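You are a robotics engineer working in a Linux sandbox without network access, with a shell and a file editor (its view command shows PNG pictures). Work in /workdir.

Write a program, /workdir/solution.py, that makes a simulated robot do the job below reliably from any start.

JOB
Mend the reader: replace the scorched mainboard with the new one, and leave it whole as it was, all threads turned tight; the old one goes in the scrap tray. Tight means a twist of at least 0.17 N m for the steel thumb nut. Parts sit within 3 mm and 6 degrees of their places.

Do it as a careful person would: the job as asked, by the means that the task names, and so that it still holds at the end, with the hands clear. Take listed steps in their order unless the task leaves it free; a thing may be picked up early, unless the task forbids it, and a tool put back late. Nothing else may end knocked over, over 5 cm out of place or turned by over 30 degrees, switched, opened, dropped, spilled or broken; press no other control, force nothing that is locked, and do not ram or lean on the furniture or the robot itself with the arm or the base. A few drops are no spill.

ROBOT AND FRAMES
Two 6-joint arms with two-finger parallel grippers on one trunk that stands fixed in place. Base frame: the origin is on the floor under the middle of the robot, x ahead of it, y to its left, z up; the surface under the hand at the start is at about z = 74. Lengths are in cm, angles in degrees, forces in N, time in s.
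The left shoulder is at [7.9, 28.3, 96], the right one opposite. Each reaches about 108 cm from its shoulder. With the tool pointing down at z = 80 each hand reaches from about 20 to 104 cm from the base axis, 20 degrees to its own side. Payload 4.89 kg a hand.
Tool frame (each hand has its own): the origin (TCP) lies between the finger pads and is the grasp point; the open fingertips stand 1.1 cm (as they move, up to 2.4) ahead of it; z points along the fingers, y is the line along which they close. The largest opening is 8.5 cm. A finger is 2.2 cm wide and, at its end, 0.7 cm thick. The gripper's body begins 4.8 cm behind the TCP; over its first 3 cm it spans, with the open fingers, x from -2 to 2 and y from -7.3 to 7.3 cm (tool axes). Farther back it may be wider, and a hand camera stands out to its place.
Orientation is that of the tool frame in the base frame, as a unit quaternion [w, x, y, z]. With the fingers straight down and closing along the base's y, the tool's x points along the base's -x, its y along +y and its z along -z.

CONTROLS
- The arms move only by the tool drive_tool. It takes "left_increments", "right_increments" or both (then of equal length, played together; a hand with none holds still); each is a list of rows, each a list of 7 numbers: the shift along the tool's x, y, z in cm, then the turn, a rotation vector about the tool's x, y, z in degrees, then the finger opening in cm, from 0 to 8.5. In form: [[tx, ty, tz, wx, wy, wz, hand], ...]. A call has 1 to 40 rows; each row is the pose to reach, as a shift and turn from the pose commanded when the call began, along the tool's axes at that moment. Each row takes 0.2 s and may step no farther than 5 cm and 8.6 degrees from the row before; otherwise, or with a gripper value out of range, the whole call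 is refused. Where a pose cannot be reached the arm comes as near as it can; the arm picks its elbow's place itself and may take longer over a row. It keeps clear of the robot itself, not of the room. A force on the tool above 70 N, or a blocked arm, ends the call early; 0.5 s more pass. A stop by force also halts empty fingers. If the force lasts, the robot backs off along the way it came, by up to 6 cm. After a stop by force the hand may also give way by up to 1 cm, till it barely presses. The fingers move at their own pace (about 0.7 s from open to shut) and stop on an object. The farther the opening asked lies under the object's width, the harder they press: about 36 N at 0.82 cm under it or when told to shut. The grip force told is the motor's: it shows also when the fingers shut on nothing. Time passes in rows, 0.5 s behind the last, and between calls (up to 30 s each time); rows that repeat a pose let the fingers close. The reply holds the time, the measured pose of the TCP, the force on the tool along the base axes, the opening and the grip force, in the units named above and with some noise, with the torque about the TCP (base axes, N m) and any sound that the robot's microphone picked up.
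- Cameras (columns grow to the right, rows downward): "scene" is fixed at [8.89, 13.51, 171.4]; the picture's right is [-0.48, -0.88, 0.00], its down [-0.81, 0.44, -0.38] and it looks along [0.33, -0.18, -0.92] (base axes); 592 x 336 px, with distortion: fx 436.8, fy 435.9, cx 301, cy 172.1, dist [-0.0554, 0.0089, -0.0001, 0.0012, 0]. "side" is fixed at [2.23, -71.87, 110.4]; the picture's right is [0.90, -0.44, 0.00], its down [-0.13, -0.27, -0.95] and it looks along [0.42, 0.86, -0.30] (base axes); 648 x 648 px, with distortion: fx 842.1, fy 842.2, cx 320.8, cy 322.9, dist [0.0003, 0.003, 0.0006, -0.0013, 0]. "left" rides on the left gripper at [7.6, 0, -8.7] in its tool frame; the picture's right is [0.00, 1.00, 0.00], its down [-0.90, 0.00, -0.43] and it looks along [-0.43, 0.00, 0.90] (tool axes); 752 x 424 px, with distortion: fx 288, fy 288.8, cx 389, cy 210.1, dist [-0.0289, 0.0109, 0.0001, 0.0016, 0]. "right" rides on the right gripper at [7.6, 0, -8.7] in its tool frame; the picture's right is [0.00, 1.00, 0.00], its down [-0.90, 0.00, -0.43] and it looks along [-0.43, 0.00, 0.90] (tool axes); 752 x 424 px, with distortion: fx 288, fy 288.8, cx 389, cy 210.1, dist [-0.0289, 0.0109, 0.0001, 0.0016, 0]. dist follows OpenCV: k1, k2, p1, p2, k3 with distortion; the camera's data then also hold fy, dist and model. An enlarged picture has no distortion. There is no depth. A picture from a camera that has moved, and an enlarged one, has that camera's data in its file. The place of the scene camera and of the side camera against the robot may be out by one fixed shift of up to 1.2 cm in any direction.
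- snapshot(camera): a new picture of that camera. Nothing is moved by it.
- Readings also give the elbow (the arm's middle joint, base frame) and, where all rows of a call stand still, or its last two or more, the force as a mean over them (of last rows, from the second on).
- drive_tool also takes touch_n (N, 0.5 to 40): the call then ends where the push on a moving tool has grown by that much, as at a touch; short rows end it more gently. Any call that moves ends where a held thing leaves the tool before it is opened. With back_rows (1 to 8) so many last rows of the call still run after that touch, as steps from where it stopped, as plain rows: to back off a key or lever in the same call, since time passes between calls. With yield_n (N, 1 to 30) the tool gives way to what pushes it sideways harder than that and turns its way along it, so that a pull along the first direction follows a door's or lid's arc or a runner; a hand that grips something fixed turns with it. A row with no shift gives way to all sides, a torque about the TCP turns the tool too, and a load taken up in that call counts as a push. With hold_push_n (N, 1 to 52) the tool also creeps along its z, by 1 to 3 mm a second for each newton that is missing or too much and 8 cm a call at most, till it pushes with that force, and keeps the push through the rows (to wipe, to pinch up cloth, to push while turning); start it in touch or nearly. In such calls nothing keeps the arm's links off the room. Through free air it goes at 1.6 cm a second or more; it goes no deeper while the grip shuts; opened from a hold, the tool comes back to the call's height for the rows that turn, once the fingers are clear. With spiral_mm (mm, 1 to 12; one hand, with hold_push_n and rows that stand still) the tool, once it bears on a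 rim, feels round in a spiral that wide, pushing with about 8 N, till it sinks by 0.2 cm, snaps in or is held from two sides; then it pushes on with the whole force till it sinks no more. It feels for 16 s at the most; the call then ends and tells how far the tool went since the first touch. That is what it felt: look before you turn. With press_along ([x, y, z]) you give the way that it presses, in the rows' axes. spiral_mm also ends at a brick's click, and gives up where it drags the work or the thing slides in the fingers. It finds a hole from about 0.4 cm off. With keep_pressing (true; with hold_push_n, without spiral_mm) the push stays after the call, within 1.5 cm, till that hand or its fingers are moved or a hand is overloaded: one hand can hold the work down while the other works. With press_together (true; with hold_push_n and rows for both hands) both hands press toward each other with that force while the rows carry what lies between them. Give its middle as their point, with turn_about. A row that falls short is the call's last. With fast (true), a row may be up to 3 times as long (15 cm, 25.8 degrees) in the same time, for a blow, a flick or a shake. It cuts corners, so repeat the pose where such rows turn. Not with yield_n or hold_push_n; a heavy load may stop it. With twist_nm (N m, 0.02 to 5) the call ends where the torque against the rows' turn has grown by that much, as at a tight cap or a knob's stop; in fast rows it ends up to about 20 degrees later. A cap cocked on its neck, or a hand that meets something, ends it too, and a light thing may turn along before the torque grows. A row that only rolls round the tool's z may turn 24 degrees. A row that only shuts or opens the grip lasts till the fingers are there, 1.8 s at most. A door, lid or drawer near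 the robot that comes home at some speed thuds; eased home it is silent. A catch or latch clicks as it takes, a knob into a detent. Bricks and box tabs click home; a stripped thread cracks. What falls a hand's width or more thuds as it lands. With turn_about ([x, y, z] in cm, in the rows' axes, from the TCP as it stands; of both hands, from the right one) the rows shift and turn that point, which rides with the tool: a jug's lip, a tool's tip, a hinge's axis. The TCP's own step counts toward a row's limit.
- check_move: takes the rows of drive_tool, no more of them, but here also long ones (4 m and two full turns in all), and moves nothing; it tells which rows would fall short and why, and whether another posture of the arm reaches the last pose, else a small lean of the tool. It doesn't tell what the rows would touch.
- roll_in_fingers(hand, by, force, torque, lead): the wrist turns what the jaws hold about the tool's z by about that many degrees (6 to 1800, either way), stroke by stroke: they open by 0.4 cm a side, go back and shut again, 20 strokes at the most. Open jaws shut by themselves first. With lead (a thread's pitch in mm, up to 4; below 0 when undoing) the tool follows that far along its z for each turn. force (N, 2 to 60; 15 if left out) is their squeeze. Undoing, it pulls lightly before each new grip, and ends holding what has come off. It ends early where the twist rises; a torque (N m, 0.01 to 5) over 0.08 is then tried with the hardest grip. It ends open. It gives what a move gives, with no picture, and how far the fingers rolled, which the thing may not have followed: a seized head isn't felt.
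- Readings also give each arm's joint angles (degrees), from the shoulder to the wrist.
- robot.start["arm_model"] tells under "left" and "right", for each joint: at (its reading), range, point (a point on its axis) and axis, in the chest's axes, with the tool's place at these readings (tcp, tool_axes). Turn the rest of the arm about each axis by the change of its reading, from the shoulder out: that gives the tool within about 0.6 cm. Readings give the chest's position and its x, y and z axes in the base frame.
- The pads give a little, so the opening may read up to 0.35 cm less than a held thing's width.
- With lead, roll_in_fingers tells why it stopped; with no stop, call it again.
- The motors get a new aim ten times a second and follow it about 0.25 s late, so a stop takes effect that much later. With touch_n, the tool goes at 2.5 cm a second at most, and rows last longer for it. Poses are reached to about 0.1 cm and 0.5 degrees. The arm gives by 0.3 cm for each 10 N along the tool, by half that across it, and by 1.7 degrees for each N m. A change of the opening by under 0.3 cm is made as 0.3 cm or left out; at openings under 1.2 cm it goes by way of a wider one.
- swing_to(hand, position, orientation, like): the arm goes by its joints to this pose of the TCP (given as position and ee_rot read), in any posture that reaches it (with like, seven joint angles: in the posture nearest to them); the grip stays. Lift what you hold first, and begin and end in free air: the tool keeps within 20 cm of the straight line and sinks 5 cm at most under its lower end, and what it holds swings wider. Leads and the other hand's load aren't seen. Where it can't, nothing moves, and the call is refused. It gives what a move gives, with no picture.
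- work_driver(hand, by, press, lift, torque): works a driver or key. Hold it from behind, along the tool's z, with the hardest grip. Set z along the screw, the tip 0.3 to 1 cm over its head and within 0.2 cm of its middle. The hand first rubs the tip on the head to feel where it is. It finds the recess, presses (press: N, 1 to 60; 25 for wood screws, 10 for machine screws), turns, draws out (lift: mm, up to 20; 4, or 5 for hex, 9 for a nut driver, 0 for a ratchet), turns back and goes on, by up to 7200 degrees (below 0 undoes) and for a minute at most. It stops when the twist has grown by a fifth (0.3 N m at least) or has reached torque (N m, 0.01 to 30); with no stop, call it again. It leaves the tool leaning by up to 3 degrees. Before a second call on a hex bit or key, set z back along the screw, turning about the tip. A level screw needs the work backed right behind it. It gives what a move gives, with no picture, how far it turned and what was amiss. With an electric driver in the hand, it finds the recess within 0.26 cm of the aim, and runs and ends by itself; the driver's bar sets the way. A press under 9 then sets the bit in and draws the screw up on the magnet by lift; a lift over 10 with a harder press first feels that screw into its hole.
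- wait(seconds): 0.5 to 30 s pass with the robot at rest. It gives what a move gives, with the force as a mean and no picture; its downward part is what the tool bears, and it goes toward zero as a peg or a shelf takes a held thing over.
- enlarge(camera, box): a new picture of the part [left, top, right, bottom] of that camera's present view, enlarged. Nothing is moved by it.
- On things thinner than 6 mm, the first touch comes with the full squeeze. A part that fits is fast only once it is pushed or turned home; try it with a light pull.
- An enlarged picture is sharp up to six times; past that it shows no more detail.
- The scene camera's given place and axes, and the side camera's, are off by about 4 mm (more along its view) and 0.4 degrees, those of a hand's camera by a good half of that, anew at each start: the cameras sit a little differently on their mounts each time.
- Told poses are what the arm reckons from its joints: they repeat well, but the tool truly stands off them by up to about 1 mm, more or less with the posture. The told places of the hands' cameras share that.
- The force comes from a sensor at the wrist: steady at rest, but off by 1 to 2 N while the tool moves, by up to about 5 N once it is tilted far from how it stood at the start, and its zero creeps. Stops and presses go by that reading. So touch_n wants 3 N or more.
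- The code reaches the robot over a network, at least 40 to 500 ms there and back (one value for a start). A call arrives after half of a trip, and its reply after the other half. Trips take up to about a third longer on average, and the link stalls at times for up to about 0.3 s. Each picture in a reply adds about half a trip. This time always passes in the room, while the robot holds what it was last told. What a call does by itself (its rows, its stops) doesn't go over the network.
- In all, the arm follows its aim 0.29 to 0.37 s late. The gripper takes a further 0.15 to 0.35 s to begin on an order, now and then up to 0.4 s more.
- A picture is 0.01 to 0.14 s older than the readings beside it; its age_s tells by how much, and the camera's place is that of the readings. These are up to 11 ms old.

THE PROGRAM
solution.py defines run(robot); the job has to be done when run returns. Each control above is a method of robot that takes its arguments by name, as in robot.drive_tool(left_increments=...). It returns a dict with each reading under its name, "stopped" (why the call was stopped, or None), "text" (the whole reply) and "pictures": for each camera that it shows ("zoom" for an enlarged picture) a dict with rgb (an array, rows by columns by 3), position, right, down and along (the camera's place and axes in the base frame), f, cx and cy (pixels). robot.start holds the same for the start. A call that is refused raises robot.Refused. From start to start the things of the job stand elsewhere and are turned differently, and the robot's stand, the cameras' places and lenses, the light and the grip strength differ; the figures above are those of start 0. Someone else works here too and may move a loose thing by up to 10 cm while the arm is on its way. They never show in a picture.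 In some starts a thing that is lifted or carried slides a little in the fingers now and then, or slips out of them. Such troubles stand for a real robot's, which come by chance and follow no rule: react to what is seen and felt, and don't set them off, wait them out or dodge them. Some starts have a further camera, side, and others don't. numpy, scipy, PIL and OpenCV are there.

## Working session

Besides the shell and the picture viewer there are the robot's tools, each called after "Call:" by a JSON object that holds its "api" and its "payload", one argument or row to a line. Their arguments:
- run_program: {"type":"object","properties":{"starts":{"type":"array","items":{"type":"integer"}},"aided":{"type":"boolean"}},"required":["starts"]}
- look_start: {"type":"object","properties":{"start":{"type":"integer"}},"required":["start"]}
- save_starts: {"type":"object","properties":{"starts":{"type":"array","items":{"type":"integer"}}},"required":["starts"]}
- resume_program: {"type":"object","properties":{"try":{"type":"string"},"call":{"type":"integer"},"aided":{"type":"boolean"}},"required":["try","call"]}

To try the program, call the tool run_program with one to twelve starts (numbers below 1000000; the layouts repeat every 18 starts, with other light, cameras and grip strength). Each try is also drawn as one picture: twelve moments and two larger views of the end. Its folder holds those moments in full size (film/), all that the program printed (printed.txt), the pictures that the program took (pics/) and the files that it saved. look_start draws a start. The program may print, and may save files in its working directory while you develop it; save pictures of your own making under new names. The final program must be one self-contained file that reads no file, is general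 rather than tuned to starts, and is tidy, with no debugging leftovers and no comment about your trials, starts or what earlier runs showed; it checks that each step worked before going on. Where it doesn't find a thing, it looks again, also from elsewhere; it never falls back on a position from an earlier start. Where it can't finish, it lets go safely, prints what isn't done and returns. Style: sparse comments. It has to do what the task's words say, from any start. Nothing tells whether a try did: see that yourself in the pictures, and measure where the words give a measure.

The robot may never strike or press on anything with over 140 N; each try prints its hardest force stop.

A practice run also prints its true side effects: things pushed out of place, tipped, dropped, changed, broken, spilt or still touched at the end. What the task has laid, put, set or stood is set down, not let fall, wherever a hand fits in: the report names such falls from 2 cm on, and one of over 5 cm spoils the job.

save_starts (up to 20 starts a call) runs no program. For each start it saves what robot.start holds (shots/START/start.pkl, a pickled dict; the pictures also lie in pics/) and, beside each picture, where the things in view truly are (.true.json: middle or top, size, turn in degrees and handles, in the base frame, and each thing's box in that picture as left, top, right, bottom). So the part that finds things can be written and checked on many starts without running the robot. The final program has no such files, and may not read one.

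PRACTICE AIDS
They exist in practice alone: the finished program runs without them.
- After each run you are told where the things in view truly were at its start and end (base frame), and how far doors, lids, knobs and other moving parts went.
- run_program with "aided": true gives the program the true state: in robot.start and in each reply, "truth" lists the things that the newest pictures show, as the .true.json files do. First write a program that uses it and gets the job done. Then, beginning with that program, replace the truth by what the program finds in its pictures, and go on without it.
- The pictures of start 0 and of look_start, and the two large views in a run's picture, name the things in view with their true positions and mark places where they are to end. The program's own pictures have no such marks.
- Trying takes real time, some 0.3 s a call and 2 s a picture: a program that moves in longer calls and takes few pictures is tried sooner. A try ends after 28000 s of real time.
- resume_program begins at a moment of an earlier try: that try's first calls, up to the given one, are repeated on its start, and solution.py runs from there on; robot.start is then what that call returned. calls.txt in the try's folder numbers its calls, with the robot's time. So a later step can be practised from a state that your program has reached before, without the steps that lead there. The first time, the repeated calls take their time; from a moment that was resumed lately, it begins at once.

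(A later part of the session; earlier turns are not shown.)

Call:
{"api": "run_program", "payload": {
  "starts": [63,69,70,72,73,74,75,76,77,78,79,80]
}}

```text
start 63: the program ran to its end; ended at 904 s after 397 calls; force stops 0; side effects: none; picture: runs/021_start63/film.png
truly, at the start (base frame, cm): reader housing middle [60.9, 12.8, 76.7], turned -102.0 degrees; mainboard middle [84.5, -14.4, 75.9], turned 28.0 degrees; yellow cover middle [61.0, 13.5, 77.8], turned -102.0 degrees; steel thumb nut middle [62.3, 19.4, 78.8], turned -102.0 degrees; steel thumb nut middle [59.8, 7.5, 78.8], turned -102.0 degrees; scrap tray top [56.0, -20.3, 74.4], turned -90.0 degrees; scrap tray middle [56.0, -20.3, 75.3], turned -90.0 degrees; leaflet middle [85.0, 15.0, 87.3], turned -77.0 degrees; spare rest middle [84.5, -14.4, 74.7], turned -62.0 degrees
truly, at the end (base frame, cm): reader housing middle [61.4, 12.2, 76.7], turned -102.0 degrees; mainboard middle [61.5, 12.9, 76.1], turned -12.0 degrees; white clamp bar middle [61.5, 12.9, 77.1], turned -102.0 degrees; yellow cover middle [61.5, 12.7, 77.8], turned -102.0 degrees; steel thumb nut middle [62.7, 18.8, 78.8], turned -5.0 degrees; steel thumb nut middle [60.2, 6.8, 78.8], turned -12.0 degrees; scorched mainboard middle [56.0, -20.3, 74.9], turned -90.0 degrees; scrap tray top [56.0, -20.3, 74.4], turned -90.0 degrees; scrap tray middle [56.0, -20.3, 75.3], turned -90.0 degrees; spray bottle trigger middle [24.2, -64.6, 102.5], turned to -0.0 degrees (shut 0.0, open 20.0)
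truly, parts that move: spray bottle trigger turns from 0 (shut) to 20 (open) degrees: -0 at the start, -0 to -0 on the way, -0 at the end
step 0 find the parts call 0 clock 0.0
step 1 take off the first thumb nut call 7 clock 16.0
step 2 take off the second thumb nut call 52 clock 140.1
step 3 take off the cover call 89 clock 245.8
step 4 take off the clamp bar call 107 clock 282.4
step 5 put the scorched board in the scrap tray call 127 clock 318.3
step 6 fit the new board call 162 clock 390.4
Trying again: the new board slipped from the fingers.
Trying again: the new board slipped from the fingers.
step 7 fit the clamp bar call 214 clock 495.7
step 8 fit the cover call 239 clock 547.7
step 9 screw the first thumb nut tight call 262 clock 598.4
step 10 screw the second thumb nut tight call 325 clock 744.8
The reader is mended: new board in, both nuts tight, the old board in the scrap tray.
calls 397 clock 904.0 cpu 19

start 69: the program ran to its end; ended at 1081 s after 462 calls; force stops 0; side effects: none; picture: runs/021_start69/film.png
truly, at the start (base frame, cm): reader housing middle [86.9, 0.3, 76.7], turned -95.0 degrees; mainboard middle [87.8, -19.6, 75.9], turned 10.0 degrees; yellow cover middle [86.9, 1.0, 77.8], turned -95.0 degrees; steel thumb nut middle [87.5, 7.1, 78.8], turned -95.0 degrees; steel thumb nut middle [86.3, -5.1, 78.8], turned -95.0 degrees; scrap tray top [76.0, -20.3, 74.4], turned -90.0 degrees; scrap tray middle [76.0, -20.3, 75.3], turned -90.0 degrees; spray bottle trigger middle [44.2, -64.6, 102.5], turned to -0.0 degrees (shut 0.0, open 20.0); spare rest middle [87.8, -19.6, 74.7], turned -80.0 degrees; spray bottle middle [43.0, -68.0, 93.5], turned -110.0 degrees
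truly, at the end (base frame, cm): reader housing middle [86.9, 0.7, 76.7], turned -96.0 degrees; mainboard middle [86.9, 1.4, 76.1], turned -6.0 degrees; white clamp bar middle [86.9, 1.3, 77.1], turned -96.0 degrees; yellow cover middle [87.0, 1.2, 77.8], turned -96.0 degrees; steel thumb nut middle [87.6, 7.4, 78.8], turned -14.0 degrees; steel thumb nut middle [86.3, -4.7, 78.8], turned -2.0 degrees; scorched mainboard middle [76.1, -20.3, 74.9], turned 90.0 degrees; scrap tray top [76.0, -20.3, 74.4], turned -90.0 degrees; spray bottle trigger middle [44.2, -64.6, 102.5], turned to -0.0 degrees (shut 0.0, open 20.0); spray bottle middle [43.0, -68.0, 93.5], turned -110.0 degrees; scrap tray middle [76.0, -20.3, 75.3], turned -90.0 degrees
truly, parts that move: spray bottle trigger turns from 0 (shut) to 20 (open) degrees: -0 at the start, -0 to -0 on the way, -0 at the end
step 0 find the parts call 0 clock 0.0
step 1 take off the first thumb nut call 7 clock 15.2
step 2 take off the second thumb nut call 55 clock 159.6
Trying again: the second thumb nut slipped from the fingers.
step 3 take off the cover call 129 clock 371.9
step 4 take off the clamp bar call 147 clock 407.0
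step 5 put the scorched board in the scrap tray call 167 clock 442.8
step 6 fit the new board call 190 clock 489.5
step 7 fit the clamp bar call 211 clock 529.7
step 8 fit the cover call 235 clock 576.5
Trying again: the cover slipped from the fingers.
Trying again: the reader is out of reach with the cover.
step 9 screw the first thumb nut tight call 306 clock 716.7
step 10 screw the second thumb nut tight call 368 clock 872.4
Trying again: the second thumb nut slipped from the fingers.
The reader is mended: new board in, both nuts tight, the old board in the scrap tray.
calls 462 clock 1081.1 cpu 28

start 70: the program ran to its end; ended at 938 s after 352 calls; force stops 0; side effects: none; picture: runs/021_start70/film.png
truly, at the start (base frame, cm): reader housing middle [50.1, 10.9, 76.7], turned -83.0 degrees; mainboard middle [51.5, -9.6, 75.9], turned -22.0 degrees; yellow cover middle [50.0, 11.6, 77.8], turned -83.0 degrees; steel thumb nut middle [49.3, 17.6, 78.8], turned -83.0 degrees; steel thumb nut middle [50.7, 5.5, 78.8], turned -83.0 degrees; scrap tray top [34.5, -0.4, 74.4], turned -91.0 degrees; leaflet middle [70.5, 0.6, 87.3], turned -84.0 degrees; spare rest middle [51.5, -9.6, 74.7], turned -112.0 degrees
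truly, at the end (base frame, cm): reader housing middle [50.8, 10.5, 76.7], turned -83.0 degrees; mainboard middle [50.6, 11.2, 76.1], turned 7.0 degrees; white clamp bar middle [50.6, 11.1, 77.1], turned -83.0 degrees; yellow cover middle [50.7, 11.1, 77.8], turned -83.0 degrees; steel thumb nut middle [49.9, 17.2, 78.8], turned 0.0 degrees; steel thumb nut middle [51.5, 5.1, 78.8], turned -2.0 degrees; scorched mainboard middle [34.5, -0.4, 74.9], turned 89.0 degrees; scrap tray top [34.5, -0.4, 74.4], turned -91.0 degrees; spare rest middle [51.5, -9.6, 74.7], turned -112.0 degrees; scrap tray middle [34.5, -0.4, 75.3], turned -91.0 degrees; leaflet middle [70.5, 0.6, 87.3], turned -84.0 degrees
step 0 find the parts call 0 clock 0.0
step 1 take off the first thumb nut call 7 clock 16.9
step 2 take off the second thumb nut call 50 clock 153.9
step 3 take off the cover call 87 clock 272.2
step 4 take off the clamp bar call 103 clock 310.8
step 5 put the scorched board in the scrap tray call 122 clock 353.0
step 6 fit the new board call 154 clock 425.7
step 7 fit the clamp bar call 177 clock 476.0
step 8 fit the cover call 204 clock 541.8
step 9 screw the first thumb nut tight call 228 clock 597.3
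step 10 screw the second thumb nut tight call 288 clock 761.8
The reader is mended: new board in, both nuts tight, the old board in the scrap tray.
calls 352 clock 937.8 cpu 18

start 72: the program ran to its end; ended at 840 s after 353 calls; force stops 0; side effects: none; picture: runs/021_start72/film.png
truly, at the start (base frame, cm): reader housing middle [39.4, 14.5, 76.7], turned -117.0 degrees; mainboard middle [40.0, -5.5, 75.9], turned -3.0 degrees; yellow cover middle [39.7, 15.1, 77.8], turned -117.0 degrees; steel thumb nut middle [42.5, 20.6, 78.8], turned -117.0 degrees; steel thumb nut middle [37.0, 9.7, 78.8], turned -117.0 degrees; scrap tray top [36.0, -20.3, 74.4], turned -90.0 degrees; spare rest middle [40.0, -5.5, 74.7], turned -93.0 degrees; scrap tray middle [36.0, -20.3, 75.3], turned -90.0 degrees; leaflet middle [72.7, 16.3, 87.3], turned -74.0 degrees
truly, at the end (base frame, cm): 
step 0 find the parts call 0 clock 0.0
step 1 take off the first thumb nut call 7 clock 15.4
step 2 take off the second thumb nut call 52 clock 139.5
step 3 take off the cover call 91 clock 245.9
step 4 take off the clamp bar call 109 clock 284.6
step 5 put the scorched board in the scrap tray call 129 clock 320.0
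step 6 fit the new board call 159 clock 385.2
step 7 fit the clamp bar call 182 clock 429.2
step 8 fit the cover call 210 clock 485.4
step 9 screw the first thumb nut tight call 229 clock 525.4
Trying again: the first thumb nut slipped from the fingers.
Trying again: the fingers met something on the way to the first thumb nut.
Trying again: the fingers met something on the way to the first thumb nut.
Trying again: the fingers met something on the way to the first thumb nut.
Trying again: the fingers met something on the way to the first thumb nut.
Trying again: the fingers met something on the way to the first thumb nut.
Trying again: the fingers met something on the way to the first thumb nut.
Trying again: the fingers met something on the way to the first thumb nut.
Trying again: the fingers met something on the way to the first thumb nut.
Stopped, as the fingers met something on the way to the first thumb nut. Not done: screw the first thumb nut tight; screw the second thumb nut tight.
calls 353 clock 839.5 cpu 32

start 73: the program ran to its end; ended at 975 s after 380 calls; force stops 0; side effects: none; picture: runs/021_start73/film.png
truly, at the start (base frame, cm): reader housing middle [63.3, 9.2, 76.7], turned -109.0 degrees; mainboard middle [74.4, -18.9, 75.9], turned 8.0 degrees; yellow cover middle [63.5, 9.8, 77.8], turned -109.0 degrees; steel thumb nut middle [65.5, 15.5, 78.8], turned -109.0 degrees; steel thumb nut middle [61.5, 4.0, 78.8], turned -109.0 degrees; scrap tray top [51.0, -20.3, 74.4], turned -90.0 degrees; scrap tray middle [51.0, -20.3, 75.3], turned -90.0 degrees; spare rest middle [74.4, -18.9, 74.7], turned -82.0 degrees
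truly, at the end (base frame, cm): reader housing middle [63.3, 9.6, 76.7], turned -109.0 degrees; mainboard middle [63.5, 10.3, 76.1], turned -19.0 degrees; white clamp bar middle [63.5, 10.3, 77.1], turned -109.0 degrees; yellow cover middle [63.5, 10.2, 77.8], turned -109.0 degrees; steel thumb nut middle [65.5, 16.0, 78.8], turned 7.0 degrees; steel thumb nut middle [61.6, 4.5, 78.8], turned -14.0 degrees; scorched mainboard middle [51.1, -20.3, 74.9], turned -90.0 degrees; scrap tray top [51.0, -20.3, 74.4], turned -90.0 degrees; scrap tray middle [51.0, -20.3, 75.3], turned -90.0 degrees; spare rest middle [74.4, -18.9, 74.7], turned -82.0 degrees; spray bottle trigger middle [19.2, -64.6, 102.5], turned to -0.0 degrees (shut 0.0, open 20.0)
truly, parts that move: spray bottle trigger turns from 0 (shut) to 20 (open) degrees: -0 at the start, -0 to -0 on the way, -0 at the end
step 0 find the parts call 0 clock 0.0
step 1 take off the first thumb nut call 7 clock 16.5
Trying again: the first thumb nut could not be made out in the fingers.
Trying again: the first thumb nut could not be made out in the fingers.
step 2 take off the second thumb nut call 61 clock 175.9
Trying again: the second thumb nut slipped from the fingers.
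step 3 take off the cover call 114 clock 325.8
step 4 take off the clamp bar call 131 clock 362.5
step 5 put the scorched board in the scrap tray call 151 clock 402.6
step 6 fit the new board call 182 clock 476.4
step 7 fit the clamp bar call 202 clock 520.9
step 8 fit the cover call 228 clock 583.7
step 9 screw the first thumb nut tight call 252 clock 643.8
step 10 screw the second thumb nut tight call 316 clock 808.5
The reader is mended: new board in, both nuts tight, the old board in the scrap tray.
calls 380 clock 974.4 cpu 21

start 74: the program ran to its end; ended at 786 s after 352 calls; force stops 0; side effects: none; picture: runs/021_start74/film.png
truly, at the start (base frame, cm): reader housing middle [37.2, 19.5, 76.7], turned -48.0 degrees; mainboard middle [44.4, -17.4, 75.9], turned 1.0 degrees; yellow cover middle [36.7, 20.0, 77.8], turned -48.0 degrees; steel thumb nut middle [32.7, 24.5, 78.8], turned -48.0 degrees; steel thumb nut middle [40.8, 15.5, 78.8], turned -48.0 degrees; scrap tray top [42.8, -1.7, 74.4], turned -173.0 degrees; leaflet middle [71.9, 2.4, 87.3], turned -82.0 degrees; scrap tray middle [42.8, -1.7, 75.3], turned -173.0 degrees; spare rest middle [44.4, -17.4, 74.7], turned -89.0 degrees
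truly, at the end (base frame, cm): reader housing middle [37.3, 20.2, 76.7], turned -48.0 degrees; mainboard middle [36.9, 20.7, 76.1], turned 42.0 degrees; white clamp bar middle [36.9, 20.7, 77.1], turned -48.0 degrees; yellow cover middle [36.8, 20.6, 77.8], turned -48.0 degrees; steel thumb nut middle [32.8, 25.2, 78.8], turned 17.0 degrees; steel thumb nut middle [40.9, 16.1, 78.8], turned 6.0 degrees; scorched mainboard middle [42.7, -1.7, 74.9], turned 7.0 degrees; scrap tray top [42.8, -1.7, 74.4], turned -173.0 degrees; spare rest middle [44.4, -17.4, 74.7], turned -90.0 degrees; scrap tray middle [42.8, -1.7, 75.3], turned -173.0 degrees
step 0 find the parts call 0 clock 0.0
step 1 take off the first thumb nut call 7 clock 14.4
step 2 take off the second thumb nut call 51 clock 132.5
step 3 take off the cover call 88 clock 238.2
step 4 take off the clamp bar call 106 clock 270.4
step 5 put the scorched board in the scrap tray call 126 clock 307.2
step 6 fit the new board call 158 clock 366.7
step 7 fit the clamp bar call 179 clock 404.3
step 8 fit the cover call 202 clock 450.3
step 9 screw the first thumb nut tight call 228 clock 501.9
step 10 screw the second thumb nut tight call 290 clock 641.7
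The reader is mended: new board in, both nuts tight, the old board in the scrap tray.
calls 352 clock 785.4 cpu 17

start 75: the program ran to its end; ended at 856 s after 363 calls; force stops 0; side effects: none; picture: runs/021_start75/film.png
truly, at the start (base frame, cm): reader housing middle [44.3, 6.6, 76.7], turned -134.0 degrees; mainboard middle [53.4, -10.9, 75.9], turned -1.0 degrees; yellow cover middle [44.7, 7.1, 77.8], turned -134.0 degrees; steel thumb nut middle [49.0, 11.4, 78.8], turned -134.0 degrees; steel thumb nut middle [40.4, 2.7, 78.8], turned -134.0 degrees; scrap tray top [36.0, -20.3, 74.4], turned -90.0 degrees; spare rest middle [53.4, -10.9, 74.7], turned -91.0 degrees; leaflet middle [71.8, 7.1, 87.3], turned -97.0 degrees; scrap tray middle [36.0, -20.3, 75.3], turned -90.0 degrees
truly, at the end (base frame, cm): reader housing middle [43.9, 6.4, 76.7], turned -134.0 degrees; mainboard middle [44.4, 6.9, 76.1], turned -44.0 degrees; white clamp bar middle [44.3, 6.9, 77.1], turned -134.0 degrees; yellow cover middle [44.3, 6.9, 77.8], turned -134.0 degrees; steel thumb nut middle [48.6, 11.3, 78.8], turned -45.0 degrees; steel thumb nut middle [40.1, 2.5, 78.8], turned -52.0 degrees; scorched mainboard middle [35.9, -20.3, 74.9], turned -90.0 degrees; scrap tray top [36.0, -20.3, 74.4], turned -90.0 degrees; scrap tray middle [36.0, -20.3, 75.3], turned -90.0 degrees; spare rest middle [53.4, -10.9, 74.7], turned -91.0 degrees
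step 0 find the parts call 0 clock 0.0
step 1 take off the first thumb nut call 7 clock 15.7
step 2 take off the second thumb nut call 50 clock 142.1
step 3 take off the cover call 89 clock 254.5
step 4 take off the clamp bar call 106 clock 291.7
step 5 put the scorched board in the scrap tray call 125 clock 329.3
step 6 fit the new board call 157 clock 396.1
step 7 fit the clamp bar call 182 clock 446.0
step 8 fit the cover call 206 clock 497.4
step 9 screw the first thumb nut tight call 228 clock 541.4
step 10 screw the second thumb nut tight call 288 clock 687.5
The reader is mended: new board in, both nuts tight, the old board in the scrap tray.
calls 363 clock 855.5 cpu 18

start 76: the program ran to its end; ended at 852 s after 370 calls; force stops 0; side effects: none; picture: runs/021_start76/film.png
truly, at the start (base frame, cm): reader housing middle [42.7, 10.7, 76.7], turned -79.0 degrees; mainboard middle [49.6, -9.3, 75.9], turned 8.0 degrees; yellow cover middle [42.5, 11.3, 77.8], turned -79.0 degrees; steel thumb nut middle [41.4, 17.3, 78.8], turned -79.0 degrees; steel thumb nut middle [43.7, 5.3, 78.8], turned -79.0 degrees; scrap tray top [36.0, -20.3, 74.4], turned -90.0 degrees; spare rest middle [49.6, -9.3, 74.7], turned -82.0 degrees; leaflet middle [70.1, 0.1, 87.3], turned -95.0 degrees; scrap tray middle [36.0, -20.3, 75.3], turned -90.0 degrees
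truly, at the end (base frame, cm): reader housing middle [42.8, 9.7, 76.7], turned -78.0 degrees; mainboard middle [42.6, 10.4, 76.1], turned 12.0 degrees; yellow cover middle [42.6, 10.4, 77.8], turned -78.0 degrees; steel thumb nut middle [41.4, 16.3, 78.8], turned -4.0 degrees; steel thumb nut middle [43.9, 4.3, 78.8], turned -13.0 degrees; scorched mainboard middle [35.9, -20.3, 74.9], turned 91.0 degrees; scrap tray top [36.0, -20.3, 74.4], turned -90.0 degrees; scrap tray middle [36.0, -20.3, 75.3], turned -90.0 degrees; spare rest middle [49.6, -9.3, 74.7], turned -82.0 degrees; leaflet middle [70.1, 0.1, 87.3], turned -95.0 degrees
step 0 find the parts call 0 clock 0.0
step 1 take off the first thumb nut call 7 clock 14.7
step 2 take off the second thumb nut call 54 clock 142.2
step 3 take off the cover call 91 clock 248.1
step 4 take off the clamp bar call 109 clock 281.1
step 5 put the scorched board in the scrap tray call 129 clock 316.3
step 6 fit the new board call 161 clock 376.4
step 7 fit the clamp bar call 184 clock 418.4
step 8 fit the cover call 209 clock 469.1
step 9 screw the first thumb nut tight call 234 clock 523.2
step 10 screw the second thumb nut tight call 302 clock 688.3
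The reader is mended: new board in, both nuts tight, the old board in the scrap tray.
calls 370 clock 851.8 cpu 20

start 77: the program ran to its end; ended at 827 s after 383 calls; force stops 0; side effects: none; picture: runs/021_start77/film.png
truly, at the start (base frame, cm): reader housing middle [38.1, 8.8, 76.7], turned -144.0 degrees; mainboard middle [55.4, -15.4, 75.9], turned -9.0 degrees; yellow cover middle [38.6, 9.2, 77.8], turned -144.0 degrees; steel thumb nut middle [43.6, 12.7, 78.8], turned -144.0 degrees; steel thumb nut middle [33.7, 5.6, 78.8], turned -144.0 degrees; scrap tray top [36.0, -20.3, 74.4], turned -90.0 degrees; leaflet middle [66.5, 16.5, 87.3], turned -100.0 degrees; spare rest middle [55.4, -15.4, 74.7], turned -99.0 degrees; scrap tray middle [36.0, -20.3, 75.3], turned -90.0 degrees
truly, at the end (base frame, cm): reader housing middle [38.4, 8.2, 76.7], turned -144.0 degrees; mainboard middle [38.9, 8.6, 76.1], turned -54.0 degrees; white clamp bar middle [38.9, 8.6, 77.1], turned -144.0 degrees; yellow cover middle [38.9, 8.5, 77.8], turned -144.0 degrees; steel thumb nut middle [43.9, 12.2, 78.8], turned -61.0 degrees; steel thumb nut middle [34.0, 5.0, 78.8], turned -70.0 degrees; scorched mainboard middle [36.0, -20.3, 74.9], turned -90.0 degrees; scrap tray top [36.0, -20.3, 74.4], turned -90.0 degrees; scrap tray middle [36.0, -20.3, 75.3], turned -90.0 degrees; spare rest middle [55.4, -15.4, 74.7], turned -99.0 degrees; leaflet middle [66.5, 16.5, 87.3], turned -100.0 degrees
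step 0 find the parts call 0 clock 0.0
step 1 take off the first thumb nut call 7 clock 14.6
step 2 take off the second thumb nut call 54 clock 138.9
step 3 take off the cover call 91 clock 242.4
step 4 take off the clamp bar call 109 clock 272.9
step 5 put the scorched board in the scrap tray call 129 clock 307.0
step 6 fit the new board call 161 clock 368.2
step 7 fit the clamp bar call 182 clock 407.5
Trying again: the clamp bar is no longer where it was.
step 8 fit the cover call 220 clock 471.5
step 9 screw the first thumb nut tight call 246 clock 522.0
step 10 screw the second thumb nut tight call 319 clock 676.1
The reader is mended: new board in, both nuts tight, the old board in the scrap tray.
calls 383 clock 827.3 cpu 19

start 78: the program ran to its end; ended at 801 s after 364 calls; force stops 0; side effects: none; picture: runs/021_start78/film.png
truly, at the start (base frame, cm): reader housing middle [63.8, 20.0, 76.7], turned -117.0 degrees; mainboard middle [69.0, -23.6, 75.9], turned -9.0 degrees; yellow cover middle [64.1, 20.6, 77.8], turned -117.0 degrees; steel thumb nut middle [66.8, 26.0, 78.8], turned -117.0 degrees; steel thumb nut middle [61.3, 15.1, 78.8], turned -117.0 degrees; scrap tray top [69.1, -2.6, 74.4], turned -21.0 degrees; scrap tray middle [69.1, -2.6, 75.3], turned -21.0 degrees; spare rest middle [69.0, -23.6, 74.7], turned -99.0 degrees
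truly, at the end (base frame, cm): reader housing middle [63.8, 20.7, 76.7], turned -117.0 degrees; mainboard middle [64.1, 21.3, 76.1], turned -27.0 degrees; white clamp bar middle [64.1, 21.3, 77.1], turned -117.0 degrees; yellow cover middle [64.2, 21.3, 77.8], turned -118.0 degrees; steel thumb nut middle [67.0, 26.7, 78.8], turned -46.0 degrees; steel thumb nut middle [61.3, 15.9, 78.8], turned -24.0 degrees; scorched mainboard middle [67.5, -1.9, 74.9], turned -20.0 degrees; scrap tray top [69.1, -2.6, 74.4], turned -21.0 degrees; spare rest middle [69.0, -23.6, 74.7], turned -99.0 degrees
truly, parts that move: spray bottle trigger turns from 0 (shut) to 20 (open) degrees: -0 at the start, -0 to -0 on the way, -0 at the end
step 0 find the parts call 0 clock 0.0
step 1 take off the first thumb nut call 7 clock 14.6
Trying again: the first thumb nut slipped from the fingers.
step 2 take off the second thumb nut call 65 clock 160.0
step 3 take off the cover call 102 clock 265.7
step 4 take off the clamp bar call 119 clock 299.7
step 5 put the scorched board in the scrap tray call 139 clock 332.1
step 6 fit the new board call 171 clock 391.2
step 7 fit the clamp bar call 193 clock 430.3
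step 8 fit the cover call 221 clock 483.4
step 9 screw the first thumb nut tight call 241 clock 518.7
step 10 screw the second thumb nut tight call 300 clock 654.9
The reader is mended: new board in, both nuts tight, the old board in the scrap tray.
calls 364 clock 801.4 cpu 20

start 79: the program ran to its end; ended at 876 s after 365 calls; force stops 0; side effects: none; picture: runs/021_start79/film.png
truly, at the start (base frame, cm): reader housing middle [67.0, 9.0, 76.7], turned -119.0 degrees; mainboard middle [69.5, -22.5, 75.9], turned -15.0 degrees; yellow cover middle [67.3, 9.5, 77.8], turned -119.0 degrees; steel thumb nut middle [70.2, 14.9, 78.8], turned -119.0 degrees; steel thumb nut middle [64.4, 4.2, 78.8], turned -119.0 degrees; scrap tray top [56.0, -20.3, 74.4], turned -90.0 degrees; spare rest middle [69.5, -22.5, 74.7], turned -105.0 degrees; scrap tray middle [56.0, -20.3, 75.3], turned -90.0 degrees; leaflet middle [89.8, 5.4, 87.3], turned -92.0 degrees
truly, at the end (base frame, cm): reader housing middle [66.3, 8.8, 76.7], turned -119.0 degrees; mainboard middle [66.6, 9.4, 76.1], turned -29.0 degrees; white clamp bar middle [66.6, 9.4, 77.1], turned -119.0 degrees; yellow cover middle [66.6, 9.3, 77.8], turned -119.0 degrees; steel thumb nut middle [69.6, 14.7, 78.8], turned -22.0 degrees; steel thumb nut middle [63.7, 4.0, 78.8], turned -39.0 degrees; scorched mainboard middle [55.9, -20.2, 74.9], turned -90.0 degrees; scrap tray top [56.0, -20.3, 74.4], turned -90.0 degrees; scrap tray middle [56.0, -20.3, 75.3], turned -90.0 degrees; spare rest middle [69.5, -22.5, 74.7], turned -105.0 degrees
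step 0 find the parts call 0 clock 0.0
step 1 take off the first thumb nut call 7 clock 16.0
step 2 take off the second thumb nut call 52 clock 145.8
step 3 take off the cover call 89 clock 256.0
step 4 take off the clamp bar call 106 clock 291.9
step 5 put the scorched board in the scrap tray call 126 clock 328.1
step 6 fit the new board call 157 clock 396.4
step 7 fit the clamp bar call 182 clock 446.0
step 8 fit the cover call 210 clock 505.8
step 9 screw the first thumb nut tight call 230 clock 546.5
step 10 screw the second thumb nut tight call 296 clock 710.3
The reader is mended: new board in, both nuts tight, the old board in the scrap tray.
calls 365 clock 876.2 cpu 17

start 80: the program ran to its end; ended at 911 s after 367 calls; force stops 0; side effects: none; picture: runs/021_start80/film.png
truly, at the start (base frame, cm): reader housing middle [67.0, 12.6, 76.7], turned -80.0 degrees; mainboard middle [68.4, -9.4, 75.9], turned 11.0 degrees; yellow cover middle [66.9, 13.2, 77.8], turned -80.0 degrees; steel thumb nut middle [65.8, 19.2, 78.8], turned -80.0 degrees; steel thumb nut middle [68.0, 7.2, 78.8], turned -80.0 degrees; scrap tray top [56.0, -20.3, 74.4], turned -90.0 degrees; scrap tray middle [56.0, -20.3, 75.3], turned -90.0 degrees; spare rest middle [68.4, -9.4, 74.7], turned -79.0 degrees
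truly, at the end (base frame, cm): reader housing middle [67.0, 13.2, 76.7], turned -79.0 degrees; mainboard middle [67.0, 13.8, 76.1], turned 11.0 degrees; white clamp bar middle [66.9, 13.9, 77.1], turned -79.0 degrees; yellow cover middle [66.8, 13.9, 77.8], turned -79.0 degrees; steel thumb nut middle [65.8, 19.9, 78.8], turned -14.0 degrees; steel thumb nut middle [68.0, 7.9, 78.8], turned 16.0 degrees; scorched mainboard middle [56.1, -20.3, 74.9], turned 90.0 degrees; scrap tray top [56.0, -20.3, 74.4], turned -90.0 degrees; scrap tray middle [56.0, -20.3, 75.3], turned -90.0 degrees; spare rest middle [68.4, -9.4, 74.7], turned -79.0 degrees
step 0 find the parts call 0 clock 0.0
step 1 take off the first thumb nut call 7 clock 17.1
step 2 take off the second thumb nut call 52 clock 150.1
step 3 take off the cover call 91 clock 265.3
step 4 take off the clamp bar call 109 clock 305.2
step 5 put the scorched board in the scrap tray call 128 clock 342.3
step 6 fit the new board call 160 clock 410.9
step 7 fit the clamp bar call 181 clock 455.5
step 8 fit the cover call 207 clock 514.0
step 9 screw the first thumb nut tight call 229 clock 560.4
step 10 screw the second thumb nut tight call 302 clock 743.5
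The reader is mended: new board in, both nuts tight, the old board in the scrap tray.
calls 367 clock 910.5 cpu 18
```

```bash
cd /workdir/runs; for s in 63 69 72 73 78; do echo "#### $s"; grep -v "refine\|choose\|pick left\|pick right" 021_start$s/log.txt | grep -B5 "TROUBLE.*slipped" | grep -v "TROUBLE" | cut -c1-200; done
```

```text
#### 63
[ 169  408.1]     r 2  [ 84.89 -14.96  79.72] w108 t0.3 gap 6.78 0.0 F [0.5, -0.1, 0.4] T [0.01, 0.06, 0.02]  
[ 170  409.4]     r 2  [ 84.82 -15.02  79.72] w108 t0.3 gap 6.78 0.1 F [0.5, 0.0, 0.5] T [0.0, 0.07, 0.01]  
[ 171  412.6]     r 12 {'touch_n': 5} [ 84.77 -14.98  77.12] w107 t0.5 gap 6.78 0.0 F [0.7, 0.0, 0.6] T [0.0, 0.09, 0.01]  
[ 172  414.0]     r 1  [ 84.77 -14.98  77.14] w107 t0.5 gap 5.6 18.1 F [0.7, 0.0, 1.0] T [-0.01, 0.1, 0.01]  
[ 173  417.7]     r 15 {'touch_n': 7} [ 84.75 -14.96  82.51] w107 t0.3 gap 5.06 0.1 F [0.3, -0.1, -0.7] T [0.02, 0.05, 0.0] stopped in row 15 (right hand): the held thing left the tool; the commanded 
--
[ 182  434.2]     r 2  [ 83.95 -15.76  79.99] w114 t0.4 gap 6.85 0.1 F [0.3, 0.0, -0.4] T [-0.01, 0.04, 0.0]  
[ 183  435.4]     r 2  [ 84.03 -15.71  80.03] w113 t0.3 gap 6.85 0.1 F [0.3, -0.1, 0.2] T [0.01, 0.05, 0.0]  
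[ 184  438.7]     r 12 {'touch_n': 5} [ 83.94 -15.71  77.47] w113 t0.3 gap 6.85 0.0 F [0.3, -0.1, 0.5] T [0.02, 0.04, 0.01]  
[ 185  440.3]     r 1  [ 83.94 -15.71  77.48] w113 t0.2 gap 5.6 17.0 F [0.0, -0.2, 0.6] T [0.02, 0.01, 0.01]  
[ 186  443.0]     r 14 {'touch_n': 7} [ 83.91 -15.68  81.23] w113 t0.2 gap 5.06 0.0 F [0.7, 0.2, -0.1] T [-0.03, 0.1, 0.0] stopped in row 11 (right hand): the held thing left the tool; the commanded p
#### 69
[ 241  586.5]     l 2  [85.14 25.99 80.83] w-4 t0.4 gap 6.28 0.0 F [0.6, -0.4, -0.5] T [0.04, 0.09, 0.02]  
[ 242  587.7]     l 2  [85.   25.99 80.72] w-4 t0.3 gap 6.28 0.1 F [0.5, 0.1, -0.2] T [-0.01, 0.07, 0.01]  
[ 243  590.7]     l 11 {'touch_n': 5} [85.02 26.1  78.52] w-4 t0.3 gap 6.28 0.1 F [0.5, -0.1, 0.0] T [0.01, 0.09, 0.01]  
[ 244  592.8]     l 1  [85.09 26.08 78.54] w-4 t0.3 gap 4.8 39.6 F [1.0, 0.2, 0.1] T [-0.06, 0.12, 0.01]  
[ 245  596.1]     l 17 {'touch_n': 7} [85.09 26.09 83.49] w-4 t0.3 gap 3.76 0.0 F [0.2, -0.5, -0.9] T [0.05, 0.05, 0.0] stopped in row 15 (left hand): the held thing left the tool; the commanded pose 
--
[ 373  887.9] measure left second thumb nut 
[ 374  887.9]    -> second thumb nut (70.28 16.72 74.00 y0.0 t0.0) from (70.26 16.74 74.00 y0.0 t0.0) 
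[ 375  890.7]     l 9 {'touch_n': 5} [70.28 16.69 76.95] w-35 t0.1 gap 3.44 0.0 F [0.0, -1.1, -0.9] T [0.13, 0.02, 0.05]  
[ 376  892.8]     l 1  [70.28 16.69 76.94] w-35 t0.1 gap 2.36 31.8 F [0.0, -1.1, -0.9] T [0.14, 0.03, 0.04]  
[ 377  895.0]     l 18 {'touch_n': 7} [70.25 16.68 80.15] w-35 t0.1 gap 1.48 0.0 F [0.6, -0.8, -0.3] T [0.1, 0.11, 0.02] stopped in row 9 (left hand): the held thing left the tool; the commanded pose 
#### 72
[ 235  534.6]     l 2  [48.01 31.03 78.75] w3 t0.2 gap 3.43 0.0 F [0.8, -0.2, 0.3] T [0.02, 0.09, -0.01]  
[ 236  535.9]     l 2  [47.91 31.09 78.77] w2 t0.1 gap 3.43 0.1 F [0.8, 0.2, 0.4] T [-0.04, 0.1, 0.0]  
[ 237  538.5]     l 9 {'touch_n': 5} [48.   30.99 76.86] w3 t0.4 gap 3.43 0.0 F [0.3, 0.0, 0.4] T [-0.01, 0.02, -0.01]  
[ 238  540.5]     l 1  [47.98 30.99 76.86] w3 t0.4 gap 2.4 28.5 F [0.4, 0.6, 0.6] T [-0.08, 0.03, 0.0]  
[ 239  544.6]     l 17 {'touch_n': 7} [47.98 30.96 83.16] w3 t0.4 gap 1.49 0.0 F [0.5, 0.0, -0.2] T [-0.02, 0.06, -0.01] stopped in row 17 (left hand): the held thing left the tool; the commanded pose
#### 73
[  87  262.6]     l 6 {'touch_n': 3} [65.5  15.73 81.4 ] w160 t0.3 gap 2.32 39.2 F [-1.2, -0.3, -0.5] T [0.07, -0.08, 0.03] stopped in row 3 (left hand): the force on the tool changed by as much as wa
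[  88  269.0]     l 17  [65.5  15.74 81.47] w-160 t0.1 gap 2.36 39.4 F [0.2, 0.9, -0.2] T [-0.11, 0.01, 0.01]  
[  89  272.8]     l 14  [65.45 15.74 81.55] w160 t0.2 gap 2.36 38.9 F [-0.3, 0.8, -0.7] T [-0.1, -0.06, 0.01]  
[  90  275.0]     l 6 {'touch_n': 3} [65.46 15.75 82.05] w160 t0.2 gap 2.36 38.8 F [0.0, 0.2, -1.7] T [0.0, -0.01, 0.01]  
[  91  276.8]     l 4 {'touch_n': 7} [65.47 15.74 83.21] w160 t0.2 gap 1.28 0.0 F [-0.3, 0.4, -0.6] T [-0.05, -0.04, 0.0] stopped in row 4 (left hand): the held thing left the tool; the commanded pose
#### 78
[  39  107.2]     l 6 {'touch_n': 3} [61.29 15.17 81.47] w160 t0.0 gap 2.4 33.7 F [-0.7, 0.2, -0.1] T [0.06, -0.03, 0.02] stopped in row 3 (left hand): the force on the tool changed by as much as was 
[  40  113.1]     l 17  [61.32 15.15 81.5 ] w-160 t0.2 gap 2.35 32.7 F [0.0, 0.5, -0.5] T [-0.08, -0.01, 0.03]  
[  41  116.6]     l 14  [61.35 15.18 81.6 ] w160 t0.2 gap 2.35 32.9 F [-0.7, 0.5, -0.1] T [-0.07, -0.1, 0.02]  
[  42  118.5]     l 6 {'touch_n': 3} [61.33 15.17 82.05] w160 t0.2 gap 2.35 33.2 F [-0.5, 0.7, -1.1] T [-0.09, -0.06, 0.0]  
[  43  119.9]     l 4 {'touch_n': 7} [61.31 15.15 83.24] w160 t0.2 gap 1.27 0.0 F [-0.5, 0.9, -0.8] T [-0.12, -0.07, 0.0] stopped in row 4 (left hand): the held thing left the tool; the commanded pose
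```

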